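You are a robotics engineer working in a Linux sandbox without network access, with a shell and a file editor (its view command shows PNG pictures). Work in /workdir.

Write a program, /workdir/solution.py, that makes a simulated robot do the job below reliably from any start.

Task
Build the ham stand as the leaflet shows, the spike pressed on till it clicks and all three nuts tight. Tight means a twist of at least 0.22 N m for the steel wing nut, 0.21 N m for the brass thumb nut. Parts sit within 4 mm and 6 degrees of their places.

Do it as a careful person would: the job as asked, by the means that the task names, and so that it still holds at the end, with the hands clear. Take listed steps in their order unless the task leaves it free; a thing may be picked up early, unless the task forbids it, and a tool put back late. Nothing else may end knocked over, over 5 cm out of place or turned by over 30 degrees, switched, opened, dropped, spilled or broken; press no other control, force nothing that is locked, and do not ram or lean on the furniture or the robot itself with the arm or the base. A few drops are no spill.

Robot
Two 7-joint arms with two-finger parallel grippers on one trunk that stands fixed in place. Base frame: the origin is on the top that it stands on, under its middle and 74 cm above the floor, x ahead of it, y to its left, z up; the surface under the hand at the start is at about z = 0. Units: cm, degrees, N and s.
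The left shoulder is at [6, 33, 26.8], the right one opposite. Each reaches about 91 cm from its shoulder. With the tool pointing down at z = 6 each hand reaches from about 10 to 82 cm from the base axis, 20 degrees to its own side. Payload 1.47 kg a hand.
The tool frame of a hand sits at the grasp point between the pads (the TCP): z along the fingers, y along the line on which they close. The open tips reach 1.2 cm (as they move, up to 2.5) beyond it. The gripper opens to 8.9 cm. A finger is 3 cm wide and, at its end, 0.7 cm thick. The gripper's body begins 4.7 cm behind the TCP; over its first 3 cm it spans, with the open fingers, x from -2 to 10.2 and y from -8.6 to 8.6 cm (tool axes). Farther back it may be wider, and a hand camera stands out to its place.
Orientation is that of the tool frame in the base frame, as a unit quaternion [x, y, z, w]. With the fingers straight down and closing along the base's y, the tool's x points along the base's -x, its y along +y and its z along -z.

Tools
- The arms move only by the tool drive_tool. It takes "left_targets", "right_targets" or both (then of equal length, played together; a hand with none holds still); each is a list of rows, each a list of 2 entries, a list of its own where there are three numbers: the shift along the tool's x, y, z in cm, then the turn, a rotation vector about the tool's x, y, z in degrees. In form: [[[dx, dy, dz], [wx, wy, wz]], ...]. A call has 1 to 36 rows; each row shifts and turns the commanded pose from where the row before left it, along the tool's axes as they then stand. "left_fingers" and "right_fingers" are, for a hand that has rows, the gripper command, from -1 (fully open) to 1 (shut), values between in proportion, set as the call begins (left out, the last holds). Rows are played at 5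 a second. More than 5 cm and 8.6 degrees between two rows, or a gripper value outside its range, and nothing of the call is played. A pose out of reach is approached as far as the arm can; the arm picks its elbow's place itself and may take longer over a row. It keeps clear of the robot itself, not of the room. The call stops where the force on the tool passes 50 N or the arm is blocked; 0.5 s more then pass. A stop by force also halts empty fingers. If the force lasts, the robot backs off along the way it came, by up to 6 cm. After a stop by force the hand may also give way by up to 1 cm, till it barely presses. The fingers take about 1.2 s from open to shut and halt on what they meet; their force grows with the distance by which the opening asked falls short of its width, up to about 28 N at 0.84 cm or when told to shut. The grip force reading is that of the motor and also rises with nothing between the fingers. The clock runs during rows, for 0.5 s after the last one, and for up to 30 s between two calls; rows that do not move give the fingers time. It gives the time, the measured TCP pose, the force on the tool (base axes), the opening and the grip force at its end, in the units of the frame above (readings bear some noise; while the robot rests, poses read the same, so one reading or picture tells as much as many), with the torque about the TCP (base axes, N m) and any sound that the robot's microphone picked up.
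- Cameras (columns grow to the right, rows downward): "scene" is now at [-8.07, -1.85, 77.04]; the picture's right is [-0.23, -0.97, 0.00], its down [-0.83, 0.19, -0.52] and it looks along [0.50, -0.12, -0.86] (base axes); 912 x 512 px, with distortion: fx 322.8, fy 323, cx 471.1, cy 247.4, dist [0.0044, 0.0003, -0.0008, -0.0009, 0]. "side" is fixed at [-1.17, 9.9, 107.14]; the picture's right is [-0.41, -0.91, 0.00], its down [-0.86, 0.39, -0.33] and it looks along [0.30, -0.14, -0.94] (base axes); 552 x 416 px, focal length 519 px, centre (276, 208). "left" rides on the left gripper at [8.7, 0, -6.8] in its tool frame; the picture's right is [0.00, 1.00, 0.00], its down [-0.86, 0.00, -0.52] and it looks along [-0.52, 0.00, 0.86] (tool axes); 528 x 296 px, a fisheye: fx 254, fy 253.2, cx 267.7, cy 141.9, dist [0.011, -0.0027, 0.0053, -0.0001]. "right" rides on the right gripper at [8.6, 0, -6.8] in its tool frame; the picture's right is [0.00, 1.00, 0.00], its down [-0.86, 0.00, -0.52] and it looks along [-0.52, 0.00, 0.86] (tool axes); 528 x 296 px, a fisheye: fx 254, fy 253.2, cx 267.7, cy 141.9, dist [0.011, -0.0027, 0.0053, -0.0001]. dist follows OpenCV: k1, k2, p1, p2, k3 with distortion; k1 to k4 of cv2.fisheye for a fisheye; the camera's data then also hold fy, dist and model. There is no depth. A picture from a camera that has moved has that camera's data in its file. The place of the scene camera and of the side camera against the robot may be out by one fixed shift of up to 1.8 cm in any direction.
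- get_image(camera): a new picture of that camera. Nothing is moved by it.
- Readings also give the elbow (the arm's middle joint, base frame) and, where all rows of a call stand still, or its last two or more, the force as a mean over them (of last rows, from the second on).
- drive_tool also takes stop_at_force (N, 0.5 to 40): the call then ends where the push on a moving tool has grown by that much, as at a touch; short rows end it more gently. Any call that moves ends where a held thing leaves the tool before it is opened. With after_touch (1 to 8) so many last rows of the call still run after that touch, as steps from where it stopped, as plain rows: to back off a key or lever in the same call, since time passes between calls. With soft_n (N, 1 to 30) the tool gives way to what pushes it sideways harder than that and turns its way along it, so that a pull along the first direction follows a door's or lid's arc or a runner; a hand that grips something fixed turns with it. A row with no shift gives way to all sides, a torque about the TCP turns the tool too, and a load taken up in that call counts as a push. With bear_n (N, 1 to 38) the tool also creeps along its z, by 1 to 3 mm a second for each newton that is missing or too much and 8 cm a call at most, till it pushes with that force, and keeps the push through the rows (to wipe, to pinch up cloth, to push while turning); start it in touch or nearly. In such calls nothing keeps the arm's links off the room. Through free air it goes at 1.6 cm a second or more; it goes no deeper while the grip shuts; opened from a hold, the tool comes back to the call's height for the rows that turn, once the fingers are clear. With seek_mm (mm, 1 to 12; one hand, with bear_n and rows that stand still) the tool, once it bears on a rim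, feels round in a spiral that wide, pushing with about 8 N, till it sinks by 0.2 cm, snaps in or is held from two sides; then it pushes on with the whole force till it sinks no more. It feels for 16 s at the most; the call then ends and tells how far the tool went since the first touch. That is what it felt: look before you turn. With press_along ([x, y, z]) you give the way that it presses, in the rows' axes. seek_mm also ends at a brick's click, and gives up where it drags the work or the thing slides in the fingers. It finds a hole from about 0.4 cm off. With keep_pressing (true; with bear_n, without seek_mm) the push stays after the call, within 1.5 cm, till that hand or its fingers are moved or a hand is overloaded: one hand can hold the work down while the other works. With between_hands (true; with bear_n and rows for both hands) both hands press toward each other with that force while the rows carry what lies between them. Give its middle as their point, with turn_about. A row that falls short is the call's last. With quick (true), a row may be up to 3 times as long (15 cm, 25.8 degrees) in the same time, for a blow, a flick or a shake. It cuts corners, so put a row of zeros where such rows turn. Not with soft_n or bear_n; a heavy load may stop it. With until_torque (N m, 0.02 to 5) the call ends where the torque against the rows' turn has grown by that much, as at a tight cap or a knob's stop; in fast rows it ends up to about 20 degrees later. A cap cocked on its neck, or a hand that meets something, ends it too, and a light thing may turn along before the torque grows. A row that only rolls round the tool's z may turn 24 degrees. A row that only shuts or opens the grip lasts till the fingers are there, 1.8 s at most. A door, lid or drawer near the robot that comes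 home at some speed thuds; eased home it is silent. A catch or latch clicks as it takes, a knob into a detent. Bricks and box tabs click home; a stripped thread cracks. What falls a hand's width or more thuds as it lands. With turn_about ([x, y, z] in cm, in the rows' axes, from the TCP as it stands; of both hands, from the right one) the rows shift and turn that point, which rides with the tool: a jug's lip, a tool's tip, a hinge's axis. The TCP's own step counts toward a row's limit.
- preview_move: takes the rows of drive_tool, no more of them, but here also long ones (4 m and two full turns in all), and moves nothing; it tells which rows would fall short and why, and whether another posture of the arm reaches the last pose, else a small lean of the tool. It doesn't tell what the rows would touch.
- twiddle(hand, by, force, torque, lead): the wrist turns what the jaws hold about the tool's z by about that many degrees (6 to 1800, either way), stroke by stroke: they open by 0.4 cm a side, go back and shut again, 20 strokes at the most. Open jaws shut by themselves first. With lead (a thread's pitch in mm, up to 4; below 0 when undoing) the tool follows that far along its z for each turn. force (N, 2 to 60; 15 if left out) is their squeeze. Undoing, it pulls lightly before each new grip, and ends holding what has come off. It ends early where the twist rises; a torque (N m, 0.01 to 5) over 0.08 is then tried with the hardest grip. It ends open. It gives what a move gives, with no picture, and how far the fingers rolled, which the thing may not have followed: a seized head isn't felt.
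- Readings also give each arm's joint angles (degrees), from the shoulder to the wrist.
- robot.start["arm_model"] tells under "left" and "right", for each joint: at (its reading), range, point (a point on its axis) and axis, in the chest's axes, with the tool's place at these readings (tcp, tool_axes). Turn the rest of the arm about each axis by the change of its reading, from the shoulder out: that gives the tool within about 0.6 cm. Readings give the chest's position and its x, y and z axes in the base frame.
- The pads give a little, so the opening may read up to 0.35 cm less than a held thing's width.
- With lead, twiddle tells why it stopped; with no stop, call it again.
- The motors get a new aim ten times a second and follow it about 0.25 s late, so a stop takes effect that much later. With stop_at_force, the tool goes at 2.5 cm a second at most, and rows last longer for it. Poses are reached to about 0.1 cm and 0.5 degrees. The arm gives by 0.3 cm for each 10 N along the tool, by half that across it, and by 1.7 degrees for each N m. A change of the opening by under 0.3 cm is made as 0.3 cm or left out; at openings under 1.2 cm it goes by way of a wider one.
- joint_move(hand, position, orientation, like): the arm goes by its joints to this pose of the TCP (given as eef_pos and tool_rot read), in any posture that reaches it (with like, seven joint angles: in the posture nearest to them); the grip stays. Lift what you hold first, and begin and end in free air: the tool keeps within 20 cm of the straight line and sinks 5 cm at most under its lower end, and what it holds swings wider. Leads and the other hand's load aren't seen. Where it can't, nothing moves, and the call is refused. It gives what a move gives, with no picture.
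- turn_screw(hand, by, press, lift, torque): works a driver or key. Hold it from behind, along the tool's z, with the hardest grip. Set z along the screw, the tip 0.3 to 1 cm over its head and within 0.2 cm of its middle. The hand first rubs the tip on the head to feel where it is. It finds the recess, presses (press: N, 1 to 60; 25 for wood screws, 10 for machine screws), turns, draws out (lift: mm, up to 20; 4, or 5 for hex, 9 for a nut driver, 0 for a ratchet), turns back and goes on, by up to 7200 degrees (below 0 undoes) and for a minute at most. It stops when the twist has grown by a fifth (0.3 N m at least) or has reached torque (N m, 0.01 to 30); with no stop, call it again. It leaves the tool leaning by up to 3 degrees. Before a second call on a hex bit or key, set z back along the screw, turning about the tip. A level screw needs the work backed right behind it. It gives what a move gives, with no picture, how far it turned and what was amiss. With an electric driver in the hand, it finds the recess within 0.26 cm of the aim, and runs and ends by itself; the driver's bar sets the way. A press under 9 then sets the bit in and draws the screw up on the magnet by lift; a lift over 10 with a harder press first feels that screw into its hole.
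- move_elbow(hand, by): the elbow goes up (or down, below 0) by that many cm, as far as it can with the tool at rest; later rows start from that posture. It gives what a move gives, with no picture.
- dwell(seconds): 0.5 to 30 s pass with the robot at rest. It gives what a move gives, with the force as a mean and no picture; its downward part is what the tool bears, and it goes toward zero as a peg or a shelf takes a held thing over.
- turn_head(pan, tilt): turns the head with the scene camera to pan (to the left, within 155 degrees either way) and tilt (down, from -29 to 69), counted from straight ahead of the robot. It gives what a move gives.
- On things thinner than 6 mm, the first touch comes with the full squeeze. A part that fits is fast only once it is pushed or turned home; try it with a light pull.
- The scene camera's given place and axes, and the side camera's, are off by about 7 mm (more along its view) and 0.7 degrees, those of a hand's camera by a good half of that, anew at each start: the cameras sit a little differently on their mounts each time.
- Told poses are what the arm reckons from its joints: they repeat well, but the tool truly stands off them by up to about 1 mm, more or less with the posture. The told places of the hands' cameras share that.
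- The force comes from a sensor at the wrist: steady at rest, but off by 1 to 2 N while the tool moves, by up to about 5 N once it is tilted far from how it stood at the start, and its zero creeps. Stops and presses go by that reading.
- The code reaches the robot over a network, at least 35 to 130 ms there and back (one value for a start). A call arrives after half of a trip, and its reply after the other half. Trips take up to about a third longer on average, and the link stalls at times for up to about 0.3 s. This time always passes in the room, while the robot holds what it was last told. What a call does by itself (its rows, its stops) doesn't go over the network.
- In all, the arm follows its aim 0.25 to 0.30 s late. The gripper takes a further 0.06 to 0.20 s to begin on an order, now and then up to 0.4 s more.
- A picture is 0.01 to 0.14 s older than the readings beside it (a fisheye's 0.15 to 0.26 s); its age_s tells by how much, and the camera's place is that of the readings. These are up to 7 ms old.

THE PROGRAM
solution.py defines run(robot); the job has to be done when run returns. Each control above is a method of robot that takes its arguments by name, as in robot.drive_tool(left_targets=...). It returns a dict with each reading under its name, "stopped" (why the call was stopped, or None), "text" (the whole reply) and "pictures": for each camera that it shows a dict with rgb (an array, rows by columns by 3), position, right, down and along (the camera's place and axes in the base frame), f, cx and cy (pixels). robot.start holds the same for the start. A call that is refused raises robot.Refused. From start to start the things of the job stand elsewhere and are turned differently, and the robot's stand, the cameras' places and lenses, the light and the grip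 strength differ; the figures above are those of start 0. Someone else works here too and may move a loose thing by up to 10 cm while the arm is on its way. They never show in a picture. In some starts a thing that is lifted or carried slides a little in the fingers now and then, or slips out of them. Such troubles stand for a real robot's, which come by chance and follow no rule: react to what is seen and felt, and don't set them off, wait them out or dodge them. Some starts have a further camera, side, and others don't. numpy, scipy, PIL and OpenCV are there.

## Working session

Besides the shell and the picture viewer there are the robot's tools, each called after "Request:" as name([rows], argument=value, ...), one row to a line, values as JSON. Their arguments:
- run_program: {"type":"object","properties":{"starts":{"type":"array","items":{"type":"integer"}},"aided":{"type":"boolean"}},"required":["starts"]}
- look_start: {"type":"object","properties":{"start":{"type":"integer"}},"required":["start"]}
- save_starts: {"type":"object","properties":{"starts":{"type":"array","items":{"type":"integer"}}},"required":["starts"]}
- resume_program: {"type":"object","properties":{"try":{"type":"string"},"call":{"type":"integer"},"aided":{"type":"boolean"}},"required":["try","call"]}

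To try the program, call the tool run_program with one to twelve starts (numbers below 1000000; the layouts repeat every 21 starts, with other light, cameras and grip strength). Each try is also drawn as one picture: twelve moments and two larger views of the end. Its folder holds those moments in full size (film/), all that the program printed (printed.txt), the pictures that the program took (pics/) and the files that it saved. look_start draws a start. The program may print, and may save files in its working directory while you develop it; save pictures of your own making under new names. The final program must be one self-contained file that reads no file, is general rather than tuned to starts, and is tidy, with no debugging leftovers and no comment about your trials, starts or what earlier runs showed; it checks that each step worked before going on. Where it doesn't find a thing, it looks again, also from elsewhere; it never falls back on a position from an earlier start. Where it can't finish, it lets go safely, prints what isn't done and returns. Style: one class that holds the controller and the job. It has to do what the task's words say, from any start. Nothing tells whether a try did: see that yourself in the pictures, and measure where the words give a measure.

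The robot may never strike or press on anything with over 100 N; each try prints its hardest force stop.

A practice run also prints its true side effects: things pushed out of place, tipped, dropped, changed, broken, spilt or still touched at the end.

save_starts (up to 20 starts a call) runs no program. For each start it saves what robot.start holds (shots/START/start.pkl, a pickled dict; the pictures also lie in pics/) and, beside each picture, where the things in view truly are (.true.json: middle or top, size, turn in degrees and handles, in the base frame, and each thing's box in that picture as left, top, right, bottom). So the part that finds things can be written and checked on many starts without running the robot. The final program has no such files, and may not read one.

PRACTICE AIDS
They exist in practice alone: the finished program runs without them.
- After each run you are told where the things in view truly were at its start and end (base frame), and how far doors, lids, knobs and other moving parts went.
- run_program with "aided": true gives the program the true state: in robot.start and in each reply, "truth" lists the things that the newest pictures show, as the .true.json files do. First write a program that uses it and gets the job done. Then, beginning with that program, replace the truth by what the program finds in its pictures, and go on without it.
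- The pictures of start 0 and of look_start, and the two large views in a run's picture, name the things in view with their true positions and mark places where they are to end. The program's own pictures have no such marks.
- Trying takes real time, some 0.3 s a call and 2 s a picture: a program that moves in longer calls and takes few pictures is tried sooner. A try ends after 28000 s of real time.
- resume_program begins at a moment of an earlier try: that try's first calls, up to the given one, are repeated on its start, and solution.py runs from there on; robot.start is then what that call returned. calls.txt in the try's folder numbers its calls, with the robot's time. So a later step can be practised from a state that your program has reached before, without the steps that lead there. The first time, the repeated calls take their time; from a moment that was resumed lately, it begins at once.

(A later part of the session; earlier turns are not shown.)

```bash
cd /workdir; cat src/e_vision.py src/f_plan.py
```

```text
    # -------------------------------------------------------------------- seeing

    def look(self, hand):
        """Takes a picture with this hand's camera, and notes where the robot then stands."""
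        if not self.settled:
            self.rest()
        lens = self.robot.get_image(camera=hand)["pictures"][hand]
        axes = Rotation.from_matrix(np.c_[lens["right"], lens["down"], lens["along"]]).as_matrix()
        screens, balls = [], [TRUNK_BALLS]
        for side in HANDS:
            arm, load = self.arms[side], self.load(side)
            grip = self.hand_shape(self.width(side), fingers if side == hand else gripper)
            screens += [(None, grip, self.tool(side))]
            screens += [(load, load.shape, self.tool(side) @ load.grip)] if load else []
            shown = arm.link < (6 if side == hand else 8)
            balls.append(np.c_[self.balls(side, self.joints(side))[0], arm.radii + 1][shown])
        return Record(hand=hand, tool=self.tool(hand), told=pose(lens["position"], axes), lens=lens,
                      image=lens["rgb"].astype(np.float32), maps=material_maps(lens["rgb"]),
                      screens=screens, balls=np.vstack(balls), shades=[])

    def eye(self, view):
        return view.told @ self.mounts[view.hand]

    def project(self, view, points):
        eye = self.eye(view)
        return pixels(view.lens, (points - eye[:3, 3]) @ eye[:3, :3])

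    def behind_robot(self, view, points, but=None, margin=0.15):
        eye = self.eye(view)[:3, 3]
        rays, centres = points - eye, view.balls[:, :3] - eye
        lengths, along = (rays ** 2).sum(axis=1, keepdims=True), rays @ centres.T
        nearest = np.clip(along / lengths, 0, 1)
        hidden = (nearest ** 2 * lengths - 2 * nearest * along + (centres ** 2).sum(axis=1)
                  < view.balls[:, 3] ** 2).any(axis=1)
        for owner, model, at in view.screens:
            if owner is None or owner is not but:
                hidden |= self.behind(view, model, at, points, margin)
        return hidden

    def behind(self, view, model, at, points, margin):
        local = carry(inverse(at), np.vstack([self.eye(view)[:3, 3], points]))
        return shadowed(model, local[0], local[1:], margin)

    def known(self, but):
        return [thing for thing in self.obstacles([but]) if thing.sure]

    def in_sight(self, view, points, but=None):
        """Which points the picture shows, given the robot and all things but this one."""
        places = self.project(view, points) - (view.lens["cx"], view.lens["cy"])
        seen = (np.abs(places) < np.array(view.image.shape[1::-1]) / 2 - 14).all(axis=1)
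        seen &= np.linalg.norm(places, axis=1) < 1.05 * view.lens["f"]
        seen &= ~self.behind_robot(view, points, but)
        for thing in self.known(but):
            seen &= ~self.behind(view, thing.shape, thing.pose, points, 0.06)
        return seen

    def open_edges(self, view, thing, at):
        """The points on a thing's edges that a picture would show, were the thing there."""
        model = thing.shape
        eye = carry(inverse(at), self.eye(view)[None, :3, 3])[0]
        facing = (model.normals * unit(eye - model.points)[:, None]).sum(axis=2)
        chosen = np.flatnonzero((facing.max(axis=1) > 0.02)
                                & (model.sharp | (facing.min(axis=1) < 0.02)))
        chosen = chosen[~shadowed(model, eye, model.points[chosen], -0.02)]
        return chosen[self.in_sight(view, carry(at, model.points[chosen]), thing)]

    def edge_misses(self, view, thing, at, chosen, window):
        """Per edge point: its place, pixels missed, their change per cm moved, and clearness."""
        points = carry(at, thing.shape.points[chosen])
        places = self.project(view, points)
        slopes = (self.project(view, points[:, None] + 0.01 * np.eye(3)) - places[:, None]) / 0.01
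        along = unit(np.einsum("ni,nij->nj", thing.shape.tangents[chosen] @ at[:3, :3].T, slopes))
        across = along[:, ::-1] * (-1, 1)
        misses, clearness = nearest_edges(view.image, places, across, window)
        return points, misses, np.einsum("nij,nj->ni", slopes, across), clearness

    def fit(self, thing, at, views, spread, windows=(4, 3, 2, 2, 1.5), axes=np.eye(3), mount=False):
        """Moves a thing's model until its edges lie on those in the pictures.

        Spread is how far, along and about the axes, it may well be off. With mount, the camera's
        seat on the hand is fitted too. Gives the pose and the share of the edges that were found.
        """
        hand = views[0].hand
        spread = np.r_[spread[:3], np.radians(spread[3:]), MOUNT_SPREAD if mount else [1e-6] * 6,
                       np.repeat([0.025 if mount or view.hand in self.calibrated else 0.6
                                  for view in views], 3)]
        total, found = np.zeros(len(spread)), 0.0
        for window in windows:
            pivot = carry(at, thing.shape.middle[None])[0]
            rows, misses, clearness = [], [], []
            for k, view in enumerate(views):
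                chosen = self.open_edges(view, thing, at)
                if not len(chosen):
                    continue
                jitter, eye = slice(12 + 3 * k, 15 + 3 * k), self.eye(view)
                points, missed, slopes, clear = self.edge_misses(
                    view, thing, pose(total[jitter]) @ at, chosen, window)
                row = np.zeros((len(chosen), len(spread)))
                row[:, :12] = np.c_[slopes @ axes, np.cross(points - pivot, slopes) @ axes,
                                    -slopes @ eye[:3, :3],
                                    -np.cross(points - eye[:3, 3], slopes) @ eye[:3, :3]]
                row[:, jitter] = slopes
                rows.append(row), misses.append(missed), clearness.append(clear)
            if not rows:
                return at, 0.0
            rows, misses, clearness = map(np.concatenate, (rows, misses, clearness))
            step = np.zeros(len(spread))
            for k in range(8):
                left = misses - rows @ step
                weights = clearness / (1 + (left / (window * max(0.2, 0.8 - 0.2 * k))) ** 2) / 0.4
                step = np.linalg.solve((rows.T * weights) @ rows + np.diag(spread ** -2),
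                                       (rows.T * weights) @ misses - total / spread ** 2)
            total += step
            at = nudged(pose(pivot), np.r_[axes @ step[:3], axes @ step[3:6]]) @ pose(-pivot) @ at
            self.mounts[hand] = self.mounts[hand] @ nudged(np.eye(4), step[6:12] * mount)
            found = np.mean(np.minimum(2 * clearness, 1) * (np.abs(misses - rows @ step) < 0.8))
        return at, found

    def outline(self, view, kind, at, margin=0.3):
        """Points that have to show a part's colour, and points just beside it that must not."""
        model = kind.shape
        eye = carry(inverse(at), self.eye(view)[None, :3, 3])[0]
        rays = unit(model.skin - eye)
        slant = (rays * model.facing).sum(axis=1)
        shown = (slant < -0.15) & ~shadowed(model, eye, model.skin, -0.03)
        if kind.colour == "steel":  # it is bright only where it mirrors what is above the table
            shown &= (rays - 2 * slant[:, None] * model.facing) @ at[2, :3] > 0.15
        margin = max(margin, 0.3, 2.5 * np.linalg.norm(eye - model.middle) / view.lens["f"])
        some = slice(None, None, len(model.points) // 150 + 1)
        aside = margin * unit(np.cross(model.points[some] - eye, model.tangents[some]))
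        beside = np.vstack([model.points[some] + aside, model.points[some] - aside])
        beside = beside[~shadowed(model, eye, 3 * beside - 2 * eye, 0.6 * margin)]
        return carry(at, model.skin[shown]), carry(at, beside)

    def likeness(self, thing, at, view):
        """How well a picture shows the thing at this pose, and what share of it could be seen."""
        inside, beside = self.outline(view, thing.kind, at)
        seen = self.in_sight(view, inside, thing)
        if not seen.any():
            return 0.0, 0.0
        on, off = (sample(view.maps[thing.kind.colour], self.project(view, points)[None])[0]
                   for points in (inside, beside))
        return on[seen].mean() - (off * self.in_sight(view, beside, thing)).mean(), seen.mean()

    def ground(self, view):
        """Points at table height behind every third pixel."""
        height, width = view.image.shape[:2]
        eye = self.eye(view)
        rays = sight_lines(view.lens, np.dstack(np.meshgrid(np.arange(1, width, 3),
                                                            np.arange(1, height, 3))))
        rays = rays @ eye[:3, :3].T
        return eye[:3, 3] + rays * eye[2, 3] / np.maximum(-rays[..., 2:], 0.1)

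    def unexplained(self, view, but=None):
        """A mask of the table's pixels that neither the robot nor a known thing covers."""
        ground = self.ground(view)
        points = ground.reshape(-1, 3)
        if not view.shades:
            view.shades.append((None, self.behind_robot(view, points, margin=0.4)))
        covered = view.shades[0][1] | (self.inland(points) < 1.5)
        for thing in self.known(but):
            shade = next((shade for at, shade in view.shades if at is thing.pose), None)
            if shade is None:
                shade = self.behind(view, thing.shape, thing.pose, points,
                                    1.5 if thing.kind is LEAFLET else 0.3)
                view.shades.append((thing.pose, shade))
            covered |= shade
        return cv2.resize(1 - covered.reshape(ground.shape[:2]).astype(np.float32),
                          view.image.shape[1::-1])

    def likely_spots(self, kind, rest, layers, area):
        """The places in an area (corner, corner) where the pictures agree on a part's colour."""
        step = np.clip(kind.shape.radius / 5, 0.4, 2)
        skin = carry(rest, kind.shape.skin)[kind.shape.facing @ rest[2, :3] > -0.3]
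        height = skin[:, 2].max() if kind.colour == "steel" else skin[:, 2].mean()
        grid = np.dstack(np.broadcast_arrays(
            *np.meshgrid(*[np.arange(low, high, step) for low, high in zip(*area)]), height))
        sums = sum(sample(layer, self.project(view, grid)) for view, layer in layers)
        heat = cv2.GaussianBlur(sums[..., 0] / (sums[..., 1] + 0.7) * (self.inland(grid) > 1),
                                (0, 0), kind.shape.radius / step / 3)
        peaks = (heat == cv2.dilate(heat, np.ones((9, 9)))) & (heat > 0.04)
        return grid[peaks][np.argsort(-heat[peaks])[:8]] * (1, 1, 0)

    def best_poses(self, kind, rest, layers, spot):
        """Tries a part's outline at places and turns round a spot; gives two scores and poses."""
        def scores(centre, yaws, reach):
            offsets = np.array([(x, y, 0) for x in range(-3, 4) for y in range(-3, 4)]) * reach / 3
            sums = np.zeros((len(yaws), len(offsets), 2))
            for row, yaw in zip(sums, yaws):
                for view, layer in layers:
                    inside, beside = self.outline(view, kind, pose(centre) @ turn(Z, yaw) @ rest,
                                                  reach / 4)
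                    if len(inside):
                        on, off = (sample(layer, self.project(view, points + offsets[:, None]))
                                   .mean(axis=1) for points in (inside, beside))
                        row += on - off * (1, 0)
            table = sums[..., 0] / (sums[..., 1] + 0.25)
            return sorted(zip(table.max(axis=1), yaws, centre + offsets[table.argmax(axis=1)]),
                          key=lambda trial: -trial[0])

        full = 360 / len(kind.symmetries) if rest[2, 2] ** 2 > 0.99 else 360
        reach = max(kind.shape.radius / 2, 1.2)
        coarse = scores(spot, np.arange(0, full, 15.0), reach)
        turned = [trial for trial in coarse if 60 < (trial[1] - coarse[0][1]) % full < full - 60]
        found = []
        for score, yaw, centre in coarse[:1] + turned[:1]:
            for k in range(1, 4) if score > 0.12 else ():
                score, yaw, centre = scores(centre, yaw + np.array([-15, 0, 15]) / 2 ** k,
                                            reach / 2.5 ** k)[0]
            found.append((score, pose(centre) @ turn(Z, yaw) @ rest))
        return found

    def sightings(self, thing, views, rests, area=TABLE_AREA):
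        """What the pictures show that could be this thing, resting: merits and poses, best first."""
        kind, found = thing.kind, []
        layers = [(view, np.dstack([view.maps[kind.colour] * mask, mask]))
                  for view in views for mask in [self.unexplained(view, thing)]]
        for rest in rests:
            for spot in self.likely_spots(kind, rest, layers, area):
                middle = spot + carry(rest, kind.shape.middle[None])[0]
                around = middle + circle(kind.shape.radius / 2, 0, sides=8)
                best = sorted(layers, key=lambda pair: -sample(
                    pair[1], self.project(pair[0], around)[None])[..., 1].mean()
                    / np.linalg.norm(self.eye(pair[0])[:3, 3] - middle))[:4]
                for score, at in self.best_poses(kind, rest, best, spot):
                    if score > 0.2:
                        at, edges = self.fit(thing, at, [view for view, _ in best], RESTING,
                                             (7, 5, 3, 2) if kind.shape.radius > 15 else (3, 2, 2))
                        found.append((np.sqrt(score * edges), at))
        return sorted(found, key=lambda sighting: -sighting[0])

    def find_table(self, views):
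        """The table's top as the smallest rectangle round the blue that the pictures show."""
        self.table, points = Record(pose=np.eye(4), half=np.array([150, 150])), []
        for view in views:
            ground = self.ground(view)
            blue = cv2.erode(view.maps["table"], np.ones((7, 7)))[1::3, 1::3] > 0.7
            near = np.linalg.norm(ground - self.eye(view)[:3, 3], axis=2) < 85
            points.append(ground[blue & near & (self.unexplained(view)[1::3, 1::3] > 0.9)])
        middle, size, angle = cv2.minAreaRect(np.vstack(points)[:, :2].astype(np.float32))
        self.table = Record(pose=shift(*middle) @ turn(Z, angle), half=np.array(size) / 2)

    def inland(self, points):
        """How far points lie from the table's edge."""
        local = carry(inverse(self.table.pose), points)[..., :2]
        return (self.table.half - np.abs(local)).min(axis=-1).astype(np.float32)

    # ------------------------------------------------------------------ planning

    def leans(self, tools, width):
        """The cost of these tool poses' lean; infinite where the hand would touch the table."""
        lean = tilt(-tools[..., :3, 2])
        good = lean < 76
        for opening in (width, min(width + GAPE, OPEN)):
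            good[good] = self.height(self.hand_shape(opening), tools[good]) > 0.22
        return np.where(good, lean / 30, np.inf)

    def efforts(self, hand, thing, tools, width, rise, loaded, sweep=0):
        """What it costs to take or put a thing at these tool poses, and the postures to start from.

        The empty hand comes or goes along its fingers, the loaded one by way of the offset rise.
        With sweep, the tool also rolls by that much either way.
        """
        things = self.obstacles([thing])
        fixed = [other for other in things if other.host or other is self.board]
        loose = [other for other in things if not (other.host or other is self.board)]
        wide, shut = self.hand_shape(min(width + GAPE, OPEN)), self.hand_shape(width)
        rolls = [tools @ turn(Z, angle) for angle in range(-sweep, sweep + 1, 45)]
        stages = [(shut, pose(rise * share) @ tools) for share in (0, 0.3, 0.6, 1)]
        stages += [(wide, poses) for poses in rolls + [tools @ shift(z=-by) for by in (2, 4, HOVER)]]
        stages += [(self.hand_shape(SWEEP), poses) for poses in rolls if sweep]
        sight = carry(tools, np.linspace(EYE, (0, 0, 0), 14))
        costs = np.zeros(len(tools))
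        for other in things:
            local = carry(inverse(other.pose), sight)
            for body in (body for body in other.shape.solids if not body.odd):
                costs[(depth_in(body, local) > 0).any(axis=1)] = 5
        for model, poses in stages:
            rows = np.flatnonzero(np.isfinite(costs))
            room = self.room(model, poses[rows], loose, 1.6)
            clear = (room > 0.35) & (self.room(model, poses[rows], fixed, 0.3) > 0.22)
            costs[rows] = np.where(clear, np.maximum(costs[rows], 2 * (1.6 - room)), np.inf)
        ends = [tools @ shift(z=-HOVER), pose(rise) @ tools][::-1 if loaded else 1]
        courses = np.stack([ends[0], tools, ends[1]] + (
            rolls[len(rolls) // 2::-1] + rolls[1:] if sweep else []), axis=1)
        rows, joints = np.flatnonzero(np.isfinite(costs)), np.zeros((len(tools), 7))
        joints[rows], strain = self.postures(hand, courses[rows], [thing])
        costs[rows] += strain
        return costs, joints

    def bars(self, hand, tools):
        """An infinite cost for tool poses like those at which this hand has failed."""
        costs = np.zeros(tools.shape[:-2])
        for side, barred in self.barred:
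            unlike = np.linalg.norm((tools - barred) * (7, 7, 7, 0.3), axis=(-1, -2))
            costs[(unlike < 2) & (side == hand)] = np.inf
        return costs

    def cheapest(self, hand, thing, tools, costs, *work):
        """For each row of tool poses: the least cost, its column and the posture to start from."""
        wrists = tools[..., :3, 3] - 22 * tools[..., :3, 2]
        outward = wrists - self.arms[hand].shoulder
        stretch = np.linalg.norm(outward, axis=-1)
        costs = np.where(stretch < 73, costs + self.bars(hand, tools), np.inf)
        guesses = (costs + np.clip(np.abs(stretch - 46) - 12, 0, None) / 6
                   + 3 * np.abs((unit(outward)[..., :2] * tools[..., :2, 2]).sum(axis=-1)))
        tried = np.isfinite(costs) & (guesses.argsort(axis=1).argsort(axis=1)
                                      < max(4, 480 // len(tools)))
        totals, joints = np.full(costs.shape, np.inf), np.zeros(costs.shape + (7,))
        totals[tried], joints[tried] = self.efforts(hand, thing, tools[tried], *work)
        best = np.arange(len(tools)), (totals + costs).argmin(axis=1)
        return (totals + costs)[best], best[1], joints[best]

    def pickups(self, hand, thing, grip, chosen):
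        """For some holds of a grip: the cost of taking the thing so, the pose and the posture."""
        tools = grip.tools[chosen]
        if thing.hand or thing.pose is None:
            return np.full(len(tools), 0 if thing.hand in (hand, None) else np.inf), tools, tools
        picks = (thing.pose @ thing.kind.symmetries) @ tools[:, None]
        free = self.room(self.hand_shape(min(grip.width + GAPE, OPEN)), thing.pose @ tools,
                         [thing], 0.4) > 0.3
        costs = np.where(free[:, None], self.leans(picks, grip.width), np.inf)
        costs, column, starts = self.cheapest(hand, thing, picks, costs, grip.width, LIFT * Z, False)
        return costs, picks[np.arange(len(tools)), column], starts

    def plan(self, thing, frames, frame_costs, stances, rise, plumb=False):
        """The best hand and hold to take a thing to a frame; None if there is no way.

        The frames differ only in place and heading. A stance is a cost and a pose in such a frame.
        A plumb hold has the tool's z on the thing's own.
        """
        best, kind = Record(cost=np.inf), thing.kind
        grips = kind.grips[:1 if plumb else None]
        if thing.hand:
            grips = [Record(tools=inverse(thing.grip)[None], costs=np.zeros(1),
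                            width=thing.plan.width)]
        for grip in grips:
            askew = (np.abs(grip.tools[:, :2, 2:]) > (0.06, 0.3)).any(axis=(1, 2))
            taking = np.where(plumb & askew, np.inf, 0)
            if thing.pose is not None and not thing.hand:
                taking += self.leans((thing.pose @ kind.symmetries) @ grip.tools[:, None],
                                     grip.width).min(axis=1)
            able, own = np.isfinite(taking), np.full((len(stances), len(taking)), np.inf)
            for row, (cost, stance) in zip(own, stances):
                row[able] = cost + grip.costs[able] + self.leans(
                    frames[0] @ stance @ grip.tools[able], grip.width)
            guesses = (own + taking).ravel()
            order = np.argsort(guesses)[:np.isfinite(guesses).sum()]
            for batch in np.split(order, [12, 36, 84, 180, 372, 756, 1200])[:-1]:
                if not len(batch) or guesses[batch[0]] + frame_costs.min() + 0.7 > best.cost:
                    break
                stance, hold = np.divmod(batch, len(grip.tools))
                goals = frames @ np.array([stances[k][1] for k in stance])[:, None]
                for hand in HANDS:
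                    costs, picks, starts = self.pickups(hand, thing, grip, hold)
                    costs, frame, ends = self.cheapest(
                        hand, thing, goals @ grip.tools[hold][:, None],
                        (costs + own[stance, hold])[:, None] + frame_costs,
                        grip.width, rise, True, 90 * (plumb and kind.pitch > 0))
                    k = costs.argmin()
                    if costs[k] < best.cost:
                        best = Record(cost=costs[k], hand=hand, start=starts[k], pick=picks[k],
                                      end=ends[k], goal=goals[k, frame[k]],
                                      tool=grip.tools[hold[k]], width=grip.width, failed=False)
        return best if np.isfinite(best.cost) else None

    def plan_seating(self, thing, seat):
        """A way to put a thing into its seat; some come in from aside, to see or pass the upright."""
        kind = thing.kind
        turns = SPACER.symmetries if kind.pitch else kind.symmetries
        rise = seat[:3, :3] @ (3 * (kind in (BRACE, SADDLE, BAR)), 0, kind.entry + 2.5)
        return self.plan(thing, seat @ turns, np.zeros(len(turns)), [(0, np.eye(4))], rise,
                         kind.pitch > 0 or kind is SPIKE)

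    def free_spots(self, thing):
        """Places where there is room for a thing on the table, and their costs."""
        radius = min(thing.shape.radius, 8 + 5 * (thing.pose[2, 2] < 0.9))
        spots = np.array([(x, y, 0) for x in range(14, 62, 4) for y in range(-60, 61, 4)], float)
        room = self.room(shape([lathe([(radius, 0), (radius, 9)], sides=8)], spacing=0.6),
                         np.array([pose(spot) for spot in spots]), self.obstacles([thing]), 9)
        good = (room > 2.5) & (self.inland(spots) > radius + 8)
        costs = (9 - room) / 3 + np.linalg.norm(spots - thing.pose[:3, 3], axis=1) / 40
        return spots[good], costs[good]

    def plan_staging(self, thing, seat):
        """A way to put a thing down upright, or nearer to that, for a hand to take it to its seat."""
        kind, at, holder = thing.kind, thing.pose, thing.hand
        spots, costs = self.free_spots(thing)
        thing.pose = thing.hand = None
        onward = self.plan_seating(thing, seat)
        thing.pose, thing.hand = at, holder
        frames = np.array([pose(spot) @ turn(Z, angle)
                           for spot in spots for angle in range(0, 360, 45)])
        costs = final = np.repeat(costs, 8)
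        if onward:
            picks = (frames[:, None] @ kind.symmetries[:2]) @ onward.tool
            final = costs + np.minimum(self.cheapest(
                onward.hand, thing, picks, np.zeros(picks.shape[:2]), onward.width, LIFT * Z,
                False)[0], 15)
        lying = tilt(at[:3, 2])
        upright = [stance[1:] for stance in kind.stances
                   if stance[0] < 5 and (lying > 25 or stance[1] < 0.1)]
        better = [stance[1:] for stance in kind.stances if 5 < stance[0] < lying - 25]
        return (self.plan(thing, frames, final, upright, LIFT * Z)
                or better and self.plan(thing, frames, costs, better, LIFT * Z)
                or self.plan(thing, frames, costs, [(0, on_table(kind.shape, at))], LIFT * Z))

    def plan_erecting(self, thing):
        """The best hand and hold to swing the lying upright up about its foot."""
        at = thing.pose @ turn(Z, 180 * (thing.pose[2, 0] < 0))
        arc = np.array([at @ FOOT @ turn(Z, -angle) @ inverse(FOOT) for angle in range(0, 91, 15)])
        best = Record(cost=np.inf)
        for grip in ROD_GRIPS:
            courses = arc @ grip.tools[:, None]
            costs = grip.costs + self.leans(courses, grip.width).max(axis=1)
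            for tools in courses.swapaxes(0, 1):
                able = np.flatnonzero(np.isfinite(costs))
                costs[able[self.room(self.hand_shape(grip.width + GAPE), tools[able],
                                     self.obstacles([thing]), 0.6) < 0.5]] = np.inf
            chosen = np.argsort(costs)[:min(np.isfinite(costs).sum(), 300)]
            courses = np.concatenate([courses[chosen, :1] @ shift(z=-HOVER), courses[chosen],
                                      courses[chosen, -1:] @ shift(z=-HOVER)], axis=1)
            for hand in HANDS if len(chosen) else ():
                joints, strain = self.postures(hand, courses, [thing])
                totals = costs[chosen] + strain + self.bars(hand, courses[:, 1])
                k = totals.argmin()
                if totals[k] < best.cost:
                    best = Record(cost=totals[k], hand=hand, start=joints[k], pick=courses[k, 1],
                                  goal=arc[-1], tool=grip.tools[chosen[k]], width=grip.width,
                                  failed=False)
        return best if np.isfinite(best.cost) else None
```

```bash
cd /workdir; cat src/g_track.py
```

```text
    # ------------------------------------------------------------- keeping track

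    def note(self, thing, at):
        """Notes where a thing is; what sits on it goes along."""
        thing.pose = at
        for other in self.things:
            if other.host is thing:
                self.note(other, at @ other.seat)

    def lose(self, thing, why):
        """Marks a thing as one to look for, and breaks off what is being done."""
        thing.sure = False
        if thing.kind is not UPRIGHT or not thing.done:
            thing.host = None
        raise RuntimeError(f"the {thing.kind.name} {why}")

    def hidden(self, thing, at, view):
        return len(self.open_edges(view, thing, at)) < 20

    def confirm(self, thing, view, spread):
        """Fits a thing to a picture near its noted pose; false if it is seen not to be there."""
        if self.hidden(thing, thing.pose, view):
            return True
        if thing.kind.round and abs(thing.pose[2, 2]) > 0.9:
            spread = (*spread[:5], 0.1)
        trials = [self.fit(thing, thing.pose, [view], spread, (8, 6, 4, 3, 2, 1.5))]
        if trials[0][1] < 0.8 and not thing.host and thing is not self.board:
            trials += [self.fit(thing, pose(offset) @ thing.pose, [view], spread, (5, 3, 2, 1.5))
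                       for radius in (0.4, 0.9) for offset in circle(radius, 0, sides=7)]
        at, edges = max(trials, key=lambda found: found[1]
                        + 0.4 * self.likeness(thing, found[0], view)[0])
        self.debug("confirm", thing.kind.name, f"{edges:.2f}", np.array(self.likeness(thing, at, view)), (at - thing.pose)[:3, 3], turn_between(thing.pose, at))  # DBG
        if edges < (0.25 if thing.kind is SPIKE else 0.42):
            return False
        self.note(thing, at)
        return True

    def check_host(self, host, view):
        """Measures anew where the board is, and with that the upright, if this is the host."""
        if not self.confirm(self.board, view, STANDING):
            self.lose(self.board, "is no longer where it was")
        if host is not self.board:
            at, edges = self.fit(host, self.board.pose @ host.seat, [view], MORTISED)
            self.debug("upright", f"{edges:.2f}", (at - host.pose)[:3, 3], turn_between(host.pose, at))  # DBG
            self.note(host, at)

    def slipped(self, thing, view, at, pivot, slides, spread):
        """Fits a thing that may have slid down between the fingers or swung about a pivot there.

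        Gives the share of its edges that were found, and its pose.
        """
        closing = view.tool[:3, 1]
        down = unit(closing * closing[2] - Z)
        axes = np.c_[np.cross(closing, down), closing, down]

        def trial(slide, swing):
            start = pose(slide * down + pivot) @ turn(closing, swing) @ pose(-pivot) @ at
            found, edges = self.fit(thing, start, [view], spread, (6, 4, 2, 1.5), axes)
            doubt = 0.1 * (abs((found - at)[:3, 3] @ down) > 0.17) + (swing != 0) * (
                0.1 + abs(swing) / 200)
            return edges + 0.4 * self.likeness(thing, found, view)[0] - doubt, edges, found

        trials = [trial(slide, 0) for slide in slides]
        if max(edges for _, edges, _ in trials) < 0.75:
            trials += [trial(slide, side * swing) for slide in slides[::2]
                       for swing in (6, 13, 22, 33, 46, 60) for side in (1, -1)]
        return max(trials, key=lambda found: found[0])[1:]

    def regauge(self, thing):
        """Measures how a held thing sits between the fingers."""
        view, width = self.look(thing.hand), self.width(thing.hand)
        anchor = view.tool @ thing.anchor
        if self.hidden(thing, anchor, view):
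            return view
        pad = (view.tool @ shift(z=fingertip(width) - 0.7))[:3, 3]
        edges, at = self.slipped(thing, view, anchor, pad, np.arange(-0.6, 2.2, 0.3), SLID)
        distance, angle = gap_between(at, anchor)
        if edges > 0.4 and (distance > 0.2 or angle > 3):
            thing.anchor = inverse(view.tool) @ at
        else:
            at, edges = self.fit(thing, anchor, [view], HELD, axes=view.tool[:3, :3])
        thing.sure = edges > 0.33 and abs(width - thing.plan.width) < 0.4
        thing.grip = inverse(view.tool) @ at if thing.sure else thing.anchor
        self.debug("held", thing.kind.name, f"{edges:.2f}", (inverse(view.tool) @ (at - anchor))[:3, 3], turn_between(anchor, at))  # DBG
        return view

    def check_seated(self, thing, view):
        """Makes sure that a thing that has just been let go does not stand proud of its seat."""
        if self.hidden(thing, thing.pose, view):
            return
        middle = carry(thing.pose, thing.shape.middle[None])[0]
        edges, at = self.slipped(thing, view, thing.pose, middle, np.arange(0, -2.2, -0.35), SEATED)
        self.debug("seated", thing.kind.name, f"{edges:.2f}", (at - thing.pose)[:3, 3], turn_between(thing.pose, at))  # DBG
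        if edges < 0.4 or at[2, 3] > thing.pose[2, 3] + 0.35 or tilt(at[:3, 2]) > 4.5:
            self.note(thing, at)
            self.lose(thing, "does not sit in its place")

    def views_from(self, hand, tools, most):
        """Pictures from up to so many of the tool poses, of those that the hand can well reach."""
        if not self.load(hand) and self.width(hand) < OPEN - 0.5:
            self.set_opening(hand, OPEN)
        joints, costs = self.postures(hand, np.array(tools)[:, None])
        chosen = [k for k in np.flatnonzero(costs < 4)
                  if self.gaps(hand, joints[k, None])[3:].min() > 0][:most]
        views, postures = [], list(joints[chosen])
        while postures:
            postures.sort(key=lambda posture: np.abs(posture - self.joints(hand)).sum())
            try:
                self.travel(hand, postures.pop(0))
            except RuntimeError:
                continue
            views.append(self.look(hand))
        return views

    def overview(self, hand, height):
        """Pictures of the table all round an arm, from above everything on it."""
        foot = self.arms[hand].shoulder * (1, 1, 0)
        tools = [pose(foot) @ turn(Z, heading) @ shift(reach, 0, height) @ turn(Z, 180)
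                 @ turn(Y, EYE_TILT + lean) @ DOWN @ pose(-EYE)
                 for heading, reach, lean in ((-62, 34, -12), (-22, 58, 0), (0, 34, -12),
                                              (22, 58, 0), (62, 34, -12))]
        return self.views_from(hand, tools, len(tools))

    def nearest_hands(self, place):
        return sorted(HANDS, key=lambda hand: np.linalg.norm(self.arms[hand].shoulder - place)
                      + 25 * bool(self.load(hand)))

    def calibrate(self, hand, earlier):
        """Finds how the camera sits on its hand, from pictures of the board from all round."""
        board = self.board
        near = carry(inverse(board.pose), self.arms[hand].shoulder[None])[0, 0]
        target = carry(board.pose, np.array([[np.clip(near / 3, -10, 10), 0, BOARD_TOP]]))[0]
        tools = [viewpoint(target, heading + 30 * k, lean, distance)
                 for k, (lean, distance) in enumerate([(10, 29), (31, 27), (45, 33), (25, 38)])
                 for heading in (0, 120, 240)]
        views = self.views_from(hand, tools, 6) + earlier
        spread, trials = (0.08, 0.08, 0.01, 0.05, 0.05, 0.2), []
        starts = [board.pose]
        if not self.calibrated:
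            spread, starts = (1, 1, 0.01, 0.05, 0.05, 2), [board.pose, board.pose @ turn(Z, 180)]
        for at in starts:
            self.mounts[hand] = np.eye(4)
            for windows in ((14, 10, 7, 5, 3), (3, 2, 2, 1.5)):
                at, edges = self.fit(board, at, views, spread, windows, mount=True)
            trials.append((edges, at, self.mounts[hand]))
        self.debug("calibrated", hand, len(views), [round(trial[0], 2) for trial in trials])  # DBG
        edges, at, self.mounts[hand] = max(trials, key=lambda trial: trial[0])
        if edges < 0.7:
            self.mounts[hand] = np.eye(4)
            self.lose(board, "is not where it seemed to be")
        if not self.calibrated:
            self.note(board, at)
        self.calibrated.add(hand)
        for view in views:
            view.shades.clear()
        return views

    def identify(self, things, views, least, area=TABLE_AREA, fallen=False):
        """Shares out what the pictures show among things; with this merit a sighting is sure."""
        kinds = {thing.kind.name: thing for thing in things}
        found = [(merit, name, at) for name, thing in kinds.items() for merit, at in
                 self.sightings(thing, views, thing.kind.rests[:None if fallen else 1], area)]
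        things, placed = list(things), self.known(None)
        for merit, name, at in sorted(found, key=lambda sighting: -sighting[0]):
            thing = next((thing for thing in things if thing.kind.name == name), None)
            if thing and self.room(thing.shape, at[None], placed, 0)[0] > -0.25:
                self.debug("found", name, f"{merit:.2f}", at[:3, 3], at[2, 2].round(1))  # DBG
                things = [other for other in things if other is not thing]
                placed.append(thing)
                self.note(thing, at)
                thing.sure = merit > least

    def inspect(self, thing):
        """Looks closely for a thing round the place where it is thought to be."""
        place = carry(thing.pose, thing.shape.middle[None])[0]
        distance, views = 23 + 1.3 * thing.shape.radius, []
        for hand in self.nearest_hands(place):
            tools = [viewpoint(place, heading + 60 * k, lean, distance + farther)
                     for k, (lean, farther) in enumerate([(35, 0), (20, 0), (20, 8), (35, 16)])
                     for heading in (0, 120, 240)]
            views += self.views_from(hand, tools, 3 - len(views)) if len(views) < 2 else []
        if views:
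            self.identify([thing], views, 0.55, (place[:2] - 15, place[:2] + 15), True)

    def missing(self):
        return [thing for thing in self.things if not (thing.sure or thing.hand)]

    def sort_out(self, views, least, fallen=False):
        """Looks for all that is missing, the large things first so that they explain their pixels."""
        for smallest in (4, 0, 0):
            for steel in (False, True):
                self.identify([thing for thing in self.missing() if thing.shape.radius > smallest
                               and (thing.kind.colour == "steel") == steel], views, least,
                              fallen=fallen)

    def survey(self):
        """Finds the table and what is on it, and learns on the way how the cameras sit."""
        for hand in HANDS:
            self.lift(hand, max(40 - self.tool(hand)[2, 3], 0), 3.0)
        views, landmarks = {hand: [] for hand in HANDS}, self.things[:2]
        for height in (46, 41, 51):
            if not all(thing.sure for thing in landmarks):
                views = {hand: views[hand] + self.overview(hand, height) for hand in HANDS}
                self.find_table(sum(views.values(), []))
                for kind in (BOARD, LEAFLET, UPRIGHT):
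                    self.identify([thing for thing in self.missing() if thing.kind is kind],
                                  sum(views.values(), []), 0.45)
        if any(thing.pose is None for thing in landmarks):
            raise RuntimeError("the board or the leaflet is not to be seen")
        for hand in self.nearest_hands(self.board.pose[:3, 3]):
            views[hand] = self.calibrate(hand, views[hand])
        self.board.sure = True
        self.sort_out(sum(views.values(), []), 0.55)
        return True

    def search(self):
        """Finds again whatever is missing: near its last place, else anywhere on the table."""
        for height in (None, 40, 46):
            if height and self.missing():
                views = [view for hand in HANDS for view in self.overview(hand, height)]
                self.sort_out(views, 0.7, True)
            for thing in self.missing():
                if thing.pose is not None:
                    self.inspect(thing)
```

```bash
cd /workdir; cat src/h_job.py; cat dev/devbase.py dev/x1.py
```

```text
    # ------------------------------------------------------------------ handling

    def grasp(self, thing):
        """Grips a thing, looking on the way down whether it is still there."""
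        plan, hand = thing.plan, thing.plan.hand
        self.set_opening(hand, plan.width + GAPE)
        self.approach(hand, plan.start, plan.pick)
        thing.pose = plan.pick @ inverse(plan.tool)
        for back, step in ((3, 2.0), (0, 0.5)):
            if not self.confirm(thing, self.look(hand), RESTING):
                self.lose(thing, "is no longer where it was")
            tool = thing.pose @ plan.tool
            if self.move(hand, tool @ shift(z=-back), step, stop_at_force=6):
                self.barred.append((hand, tool))
                self.lose(thing, "could not be reached: the fingers met something")
        off = inverse(self.tool(hand)) @ tool
        self.set_opening(hand, plan.width - 0.3 if thing.kind is CUP else 0)
        self.debug("gripped", self.width(hand), plan.width, self.readings[hand + "_grip_force"], self.force(hand))  # DBG
        if self.is_empty(hand):
            self.barred.append((hand, tool))
            self.lose(thing, "is not between the fingers")
        thing.hand = hand
        thing.anchor = thing.grip = (shift(off[0, 3], 0, off[2, 3])
                                     @ turn(Y, turn_between(np.eye(4), off)[1]) @ inverse(plan.tool))

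    def take(self, thing):
        """Grips and lifts a thing; one that is stuck on a rod has to come right off it."""
        self.grasp(thing)
        hand = thing.hand
        if self.lift(hand, LIFT + thing.kind.entry * (thing.pose[2, 3] > 15), stop_at_force=14):
            self.barred.append((hand, thing.plan.pick))
            self.release(thing)
            self.lose(thing, "does not come away")
        self.regauge(thing)

    def held_pose(self, thing):
        return self.tool(thing.hand) @ thing.grip

    def has_shifted(self, thing):
        return gap_between(thing.grip, inverse(thing.plan.tool))[1] > 6

    def bring(self, thing, goal, step=0.5):
        """Moves a held thing to a pose; a turn too fine for the arm is left out."""
        at = self.held_pose(thing)
        if gap_between(at, goal)[1] < FINEST_TURN:
            goal = pose(goal[:3, 3], at[:3, :3])
        return self.move(thing.hand, goal @ inverse(thing.grip), step, stop_at_force=8)

    def wind(self, hand, axle, angle, step=5.0, **options):
        """Turns the hand clockwise about a frame's z; tells whether the call was stopped."""
        local, rows = inverse(self.tool(hand)) @ axle, int(np.ceil(abs(angle) / step - 0.01))
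        return self.drive(hand, [[[0, 0, 0], (-angle / rows * local[:3, 2]).tolist()]] * rows,
                          turn_about=local[:3, 3].tolist(), **options)

    def release(self, thing):
        hand = thing.hand
        thing.pose, thing.hand = self.held_pose(thing), None
        self.set_opening(hand, self.width(hand) + GAPE)
        self.move(hand, self.tool(hand) @ shift(z=-HOVER), 1.5)

    def leave(self, thing):
        """Lets go of a thing that touches the table, and looks how it has come to rest."""
        hand = thing.hand
        self.release(thing)
        thing.pose = settled(thing.kind, thing.pose)
        thing.sure &= self.confirm(thing, self.look(hand), RESTING)

    def stage(self, thing):
        """Sets a held thing down on the table; by touch alone if the hold is not understood."""
        plan, hand = thing.plan, thing.hand
        self.approach(hand, plan.end, plan.goal @ plan.tool)
        self.regauge(thing)
        if self.has_shifted(thing):
            raise RuntimeError(f"the {thing.kind.name} has shifted in the fingers")
        if thing.sure:
            self.bring(thing, shift(z=0.7) @ plan.goal, 1.0)
        self.lift(hand, -2.2 if thing.sure else -LIFT - 2, 0.1, stop_at_force=2)
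        self.debug("set down", self.height(thing.shape, self.held_pose(thing)))  # DBG
        self.leave(thing)

    def erect(self, upright):
        """Raises the lying upright by one of its rods, its foot staying on the table."""
        self.grasp(upright)
        foot = self.held_pose(upright) @ FOOT
        self.wind(upright.hand, foot, -90, 2.5, stop_at_force=25)
        self.debug("erected", self.held_pose(upright)[:3, 2:].T, self.force(upright.hand))  # DBG
        self.leave(upright)

    # ------------------------------------------------------------------ mounting

    def aim(self, thing, host, seat, gap, sees_host):
        """Measures the hold and the host, and brings a held thing to this gap over its entry."""
        view = self.regauge(thing)
        if sees_host:
            self.check_host(host, view)
        if not thing.sure or self.has_shifted(thing):
            raise RuntimeError(f"the {thing.kind.name} has shifted in the fingers")
        self.bring(thing, shift(z=thing.kind.entry + gap) @ host.pose @ seat)

    def bearing(self, hand, force):
        return dict(bear_n=force, press_along=(-self.tool(hand)[2, :3]).tolist())

    def sink(self, thing, seat, force):
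        """Lowers a held thing till it bears with this force, giving way to what guides it."""
        for _ in range(4):
            before = self.held_pose(thing)[2, 3]
            rows = int(np.clip(10 + 3.2 * (before - seat[2, 3]), 10, 36))
            self.drive(thing.hand, [STILL] * rows, soft_n=2, **self.bearing(thing.hand, force))
            now = self.held_pose(thing)[2, 3]
            if now < seat[2, 3] + 0.12 or now > before - 0.1 or thing.kind.pitch:
                return

    def insert(self, thing, host):
        """Puts a held thing into its seat, a nut onto its thread; if it sticks, aims a bit aside."""
        plan, hand, kind = thing.plan, thing.hand, thing.kind
        seat = inverse(host.pose) @ plan.goal
        self.approach(hand, plan.end, plan.goal @ plan.tool)
        if kind.pitch:
            seat = seat @ turn(Z, 90)
            self.wind(hand, self.held_pose(thing), -90, 22.5)
        self.aim(thing, host, seat, 0.9, True)
        closing = unit((seat @ plan.tool)[:3, 1] * (1, 1, 0))
        for k, (across, along) in enumerate(RETRIES):
            aimed = pose(along * closing + across * np.cross(closing, Z)) @ seat
            self.aim(thing, host, aimed, 0.3, kind not in (SADDLE, BAR))
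            self.debug("aimed", self.off(thing, host, seat))  # DBG
            self.sink(thing, host.pose @ seat, 4 if kind.pitch else 8 if k else 5)
            self.debug("sunk", self.off(thing, host, seat))  # DBG
            gap = (self.held_pose(thing) - host.pose @ seat)[2, 3]
            if gap < kind.entry + 0.3 and self.catch(thing) if kind.pitch else gap < 0.5:
                thing.host, thing.seat = host, seat
                return
            self.lift(hand, kind.entry + 0.9 - (self.held_pose(thing) - host.pose @ seat)[2, 3])
        thing.sure, thing.plan.failed = False, True
        raise RuntimeError(f"the {kind.name} does not go onto its seat")

    def catch(self, nut):
        """Gives a held nut half a turn and tells by a light pull whether the thread has it."""
        hand, start = nut.hand, self.tool(nut.hand)
        self.wind(hand, self.held_pose(nut), 180, until_torque=TWIST, **self.bearing(hand, 3))
        self.rest()
        before = self.tool(hand)[2, 3]
        self.lift(hand, 0.6, 0.05, stop_at_force=4)
        self.debug("catch", before - start[2, 3], self.tool(hand)[2, 3] - before, self.force(hand))  # DBG
        if self.tool(hand)[2, 3] < before + 0.3:
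            return True
        self.lift(hand, 0.6)
        self.wind(hand, self.held_pose(nut), -gap_between(start, self.tool(hand))[1], 20)
        return False

    def twist(self, hand):
        return self.readings[hand + "_wrist_torque"][2]

    def stroke(self, nut):
        """Grips a nut and gives it half a turn; tells whether it has come tight on the way.

        Where the twist rises, the hand goes on in small steps, so as to read it at rest.
        """
        hand = nut.plan.hand
        start, idle = self.tool(hand), self.twist(hand)
        self.set_opening(hand, 0)
        if self.is_empty(hand):
            self.lose(nut, "is not on its thread")
        while True:
            left = 180 - (turn_between(start, self.tool(hand))[2] + 90) % 360 + 90
            if left < 3 or not self.wind(hand, nut.pose, left, until_torque=0.2):
                return False
            for _ in range(24):
                self.wind(hand, nut.pose, 0.6)
                self.debug("ramp", round(self.twist(hand) - idle, 2), turn_between(start, self.tool(hand))[2].round(1))  # DBG
                if self.twist(hand) - idle > TWIST:
                    return True

    def screw(self, nut):
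        """Runs a nut down in half turns, letting go between them, until it is tight."""
        plan, hand, host = nut.plan, nut.plan.hand, nut.host
        start = shift(z=plan.tool[2, 3]) @ nut.seat @ pose(axes=plan.tool[:3, :3])
        for count in range(24):
            gap = max((nut.pose - host.pose @ nut.seat)[2, 3] - nut.kind.pitch / 2, 0)
            back = (turn_between(self.tool(hand), host.pose @ start)[2] - 90) % 360 - 270
            self.drive(hand, [[[0, 0, 0], [0, 0, back / 9]]] * 9)
            if count % 3 == 0:
                self.check_host(host, self.look(hand))
            nut.pose = shift(z=gap) @ host.pose @ nut.seat
            self.move(hand, shift(z=gap) @ host.pose @ start)
            tight = self.stroke(nut)
            self.debug("stroke", count, round(gap, 2), tight, self.readings[hand + "_wrist_torque"], self.force(hand), self.width(hand))  # DBG
            self.set_opening(hand, SWEEP)
            if tight:
                return
        self.lose(nut, "does not get tight")

    def press(self, spike):
        """Takes the spike by its cone, where the fingers cannot slide off, and pushes till it clicks."""
        plan, hand = spike.plan, spike.plan.hand
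        self.move(hand, spike.pose @ shift(z=2.4 + fingertip(1.0)) @ pose(axes=plan.tool[:3, :3]))
        self.set_opening(hand, 0)
        self.debug("cone", self.width(hand), self.force(hand))  # DBG
        if not 0.6 < self.width(hand) < 1.45:
            self.lose(spike, "is not on its stud")
        for force in (14, 26, 38):
            if not self.clicked:
                self.drive(hand, [STILL] * 14, soft_n=2, **self.bearing(hand, force))
                self.debug("press", (self.tool(hand) @ shift(z=fingertip(1)) - spike.pose)[:3, 3], self.force(hand), self.width(hand), self.clicked)  # DBG
        if not self.clicked:
            self.lift(hand, -0.6, 0.05)
        self.set_opening(hand, plan.width + GAPE)
        if not self.clicked:
            self.lose(spike, "has not clicked")

    def finish(self, thing):
        """Lets go of a thing that is in its seat, makes it fast if it has to be, and checks it."""
        plan, hand, kind = thing.plan, thing.plan.hand, thing.kind
        in_hand, thing.hand = thing.hand, None
        if in_hand:
            thing.pose = self.tool(hand) @ thing.grip
        self.set_opening(hand, SWEEP if kind.pitch else plan.width + GAPE)
        if not in_hand:
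            self.approach(hand, plan.end, plan.goal @ plan.tool)
            self.check_host(thing.host, self.look(hand))
        if kind.pitch:
            self.screw(thing)
        self.note(thing, thing.host.pose @ thing.seat)
        if kind is SPIKE and not self.clicked:
            self.press(thing)
        self.move(hand, self.tool(hand) @ shift(z=-HOVER), 1.5)
        if not (kind.pitch or kind is SPIKE):
            self.check_seated(thing, self.look(hand))
        thing.done = True

    def recover(self):
        """Draws the hands out into free air: a loaded one upwards, an empty one along its fingers."""
        for hand in HANDS:
            load = self.load(hand)
            if not load and self.width(hand) < SWEEP:
                self.set_opening(hand, self.width(hand) + GAPE)
            for _ in range(4):
                if self.gaps(hand, self.joints(hand)[None])[3:].min() < -0.5:
                    tool = self.tool(hand)
                    self.move(hand, shift(z=3) @ tool if load else tool @ shift(z=-3), 1.0,
                              stop_at_force=20)
            if load:
                self.regauge(load)

    # ------------------------------------------------------------------- the job

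    def choose(self, kind, seat):
        """The part to go on with: one that is in hand or half mounted, else the nearest."""
        parts = [thing for thing in self.things if thing.kind is kind and not thing.done
                 and (thing.sure or thing.hand)]
        if not parts:
            raise RuntimeError(f"no {kind.name} is to be seen")
        return min(parts, key=lambda thing: (not (thing.hand or thing.host), thing.pose[2, 2] < 0.9,
                                             np.linalg.norm((thing.pose - seat)[:3, 3])))

    def advance(self, kind, host_kind, seat):
        """Does what a step of the leaflet needs next; tells whether the step is then done."""
        self.search()
        host = next(thing for thing in self.things if thing.kind is host_kind)
        thing = self.choose(kind, host.pose @ seat)
        if not thing.host:
            self.fetch(thing, host, host.pose @ seat)
        if thing.host:
            self.checkpoint(f"in{sum(t.done for t in self.things)}")  # DBG
            self.finish(thing)
        return thing.done

    def fetch(self, thing, host, seat):
        """Takes a thing to its seat or, if no hand can, to a better place."""
        if thing.hand:
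            ready = thing.sure and not thing.plan.failed
        else:
            ready = tilt(thing.pose[:3, 2]) < 3
        flat = thing.kind is UPRIGHT and not thing.hand and abs(thing.pose[2, 0]) > 0.8
        seating = self.plan_seating(thing, seat) if ready else None
        plan = seating or (self.plan_erecting(thing) if flat else self.plan_staging(thing, seat))
        if not plan:
            self.barred.clear()
            raise RuntimeError(f"no hand can move the {thing.kind.name}")
        thing.plan = plan
        self.debug("plan", thing.kind.name, plan.hand, bool(seating), round(plan.cost, 1), plan.width, plan.goal[:3, 3], tilt(plan.goal[:3, 2]).round())  # DBG
        if flat:
            return self.erect(thing)
        if not thing.hand:
            self.take(thing)
            if not thing.sure or self.has_shifted(thing):
                return
        if seating:
            self.insert(thing, host)
        else:
            self.stage(thing)

    def persist(self, action, *arguments):
        """Repeats an action until it tells that it is done, setting things right after setbacks."""
        for _ in range(25):
            try:
                if action(*arguments):
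                    return
            except (RuntimeError, self.robot.Refused) as setback:
                print(f"Setback: {setback}.")
                self.debug("SETBACK", setback)  # DBG
                try:
                    self.recover()
                except (RuntimeError, self.robot.Refused) as loss:
                    print(f"Setback: {loss}.")
        raise RuntimeError("too many setbacks")

    def build(self):
        self.persist(self.survey)
        self.report()  # DBG
        for number, step in enumerate(STEPS):
            self.persist(self.advance, *step)
            self.checkpoint(f"done{number}")  # DBG


import pickle,os
np.set_printoptions(precision=2, suppress=True, linewidth=170)
TN={'ham stand board':BOARD,'wooden upright':UPRIGHT,'dark brace':BRACE,'steel spacer':SPACER,'hoof saddle':SADDLE,'clamp bar':BAR,'red drip cup':CUP,'black cradle':CRADLE,'steel wing nut':WING_NUT,'brass thumb nut':THUMB_NUT,'blunt spike':SPIKE,'leaflet':LEAFLET}
def truepose(t):
    k=TN[t['name']]; y=t['yaw']+(-90 if k is WING_NUT else 18 if k is THUMB_NUT else 0)
    return shift(*t['centre'][:2])@turn(Z,y+(180 if k in(SPIKE,WING_NUT) else 0))@k.rests[0]
class Counter:
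    def __init__(s,robot): s.r=robot; s.n=0; s.start=robot.start; s.Refused=robot.Refused; s.log=open('log.txt','w'); s.truth=None
    def __getattr__(s,name):
        def f(**kw):
            s.n+=1
            try: r=getattr(s.r,name)(**kw)
            except s.Refused as e:
                s.log.write(f'{s.n} {name} REFUSED {e} {kw}\n'); s.log.flush(); raise
            if r.get('truth'): s.truth=r['truth']
            k={a:(f'{len(b)}x{np.round(b[0],2).tolist()}' if a.endswith('targets') else np.round(b,2).tolist() if isinstance(b,list) else b) for a,b in kw.items()}
            extra=[l for l in [l.split('; the commanded')[0] for l in r['text'].split('\n')] if not l.startswith(('left_','right_','chest','head','time','left joints allow','right joints allow'))] if name!='get_image' else ''
            h=kw.get('hand') or ('left' if 'left_targets' in kw else 'right' if 'right_targets' in kw else None)
            st=' '.join(str(r.get(h+x)) for x in('_eef_pos','_ft_force','_wrist_torque','_width')) if h else ''
            s.log.write(f"{s.n} t={r.get('time')} {name} {k} -> {st} {extra}\n"); s.log.flush()
            return r
        return f
class Dev(HamStand):
    def __init__(s,robot):
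        robot=Counter(robot)
        if 'arm_model' not in robot.start: robot.start=dict(robot.start,**{k:v for k,v in pickle.load(open('/workdir/runs/006_start0/start.pkl','rb')).items() if k=='arm_model'})
        super().__init__(robot)
    def debug(s,*a): s.robot.log.write('   # '+' '.join(map(str,a))+'\n'); s.robot.log.flush()
    def look(s,hand):
        v=super().look(hand)
        pickle.dump((v.lens,{k:x for k,x in s.readings.items() if k!='pictures'},dict(s.state(),truth=s.robot.truth)),open(f'v{s.robot.n:04d}.pkl','wb'))
        return v
    def state(s):
        ix=lambda t:None if t is None else [u is t for u in s.things].index(True)
        return dict(things=[dict(vars(t),kind=None,shape=None,host=ix(t.host)) for t in s.things],mounts=s.mounts,calibrated=s.calibrated,table=s.table,arms=s.arms)
    def restore(s,st):
        for t,d in zip(s.things,st['things']):
            vars(t).update({k:v for k,v in d.items() if k not in('kind','shape')}); t.host=None if d['host'] is None else s.things[d['host']]
        s.mounts,s.calibrated,s.table,s.arms=st['mounts'],st['calibrated'],st['table'],st['arms']
    def checkpoint(s,name,extra=None):
        pickle.dump((s.state(),extra,s.robot.n),open(f'cp_{name}.pkl','wb')); s.debug(f'[cp {name} call {s.robot.n}]')
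    def resume(s,d,name):
        st,extra,s.robot.n=pickle.load(open(f'/workdir/runs/{d}/cp_{name}.pkl','rb')); s.restore(st); return extra
    def resume_view(s,d,n):
        s.restore(pickle.load(open(f'/workdir/runs/{d}/v{n:04d}.pkl','rb'))[2]); s.robot.n=n
    def report(s):
        s.checkpoint('survey'); tr=[t for t in (s.robot.start.get('truth') or []) if t['name'] in TN]; out=[]
        pickle.dump(tr,open('truth.pkl','wb'))
        for th in s.things:
            if th.pose is None: out.append('NONE '+th.kind.name); continue
            e=min([(np.linalg.norm(carry(th.pose,th.shape.middle[None])-carry(truepose(t),th.shape.middle[None])),min(gap_between(th.pose,truepose(t)@q)[1] for q in th.kind.symmetries)) for t in tr if TN[t['name']] is th.kind],default=(0,0))
            if not th.sure or e[0]>.7 or (e[1]>14 and not th.kind.round): out.append(f"{th.kind.name}{'' if th.sure else '?'} {e[0]:.1f} {e[1]:.0f}")
        if out: print('survey:',', '.join(out))
    def off(s,th,host,seat):
        at=s.tool(th.hand)@th.grip; S=host.pose@seat
        return f"{host.pose[:3,:3].T@(at-S)[:3,3]} {host.pose[:3,:3].T@S[:3,:3]@turn_between(S,at)} F{s.force(th.hand)}"
def show(r): return [l[:70] for l in r['text'].split('\n') if not l.startswith(('left','right','chest','head'))]
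class Stop(Exception): pass
class Data(Dev):
    dropped=None; nd=0; sb=[]
    def debug(s,*a):
        super().debug(*a)
        if a[0]=='DROP': s.dropped=next(t for t in s.things if t.hand and t.kind.name==a[1]); print('DROP',s.robot.n,*a[1:])
        if a[0]=='SETBACK':
            s.sb.append((sum(t.done for t in s.things),str(a[1])))
            if s.sb[-3:]==[s.sb[-1]]*3 and 'left the f' not in s.sb[-1][1] or s.readings['time']>2300: raise Stop(s.sb[-1])
    def look(s,hand):
        v=super().look(hand); v.truth=s.robot.truth; v.n=s.robot.n; return v
    def search(s):
        if s.dropped is not None:
            th,s.dropped=s.dropped,None
            V=[v for h in HANDS for v in s.overview(h,46)]; C=[]
            known=[carry(t.pose,t.shape.middle[None])[0] for t in s.things if t.kind is th.kind and t.sure]
            tr=[t for v in V for t in v.truth if TN.get(t['name']) is th.kind and all(np.linalg.norm(k-t['centre'])>2 for k in known)]
            if tr:
                c=np.array(tr[-1]['centre']); print('  lies at',c,tr[-1].get('size'),'on board',carry(inverse(s.board.pose),c[None])[0])
                for h in s.nearest_hands(c):
                    tools=[viewpoint(c,hd+60*k,lean,23+1.3*th.shape.radius+f) for k,(lean,f) in enumerate([(35,0),(20,0),(20,8),(35,16)]) for hd in (0,120,240)]
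                    C+=s.views_from(h,tools,5-len(C)) if len(C)<3 else []
            else: print('  not in view')
            pickle.dump((s.things.index(th) if 0 else [t is th for t in s.things].index(True),[v.n for v in V],[v.n for v in C],tr[-1] if tr else None),open(f'drop{s.nd}.pkl','wb')); s.nd+=1
        super().search()
def run(robot):
    j=Data(robot)
    try: j.build()
    except Exception as e:
        import traceback; print('EXC',traceback.format_exc()[-250:] if not isinstance(e,(Stop,RuntimeError)) else e)
    print('done',sum(t.done for t in j.things))
```

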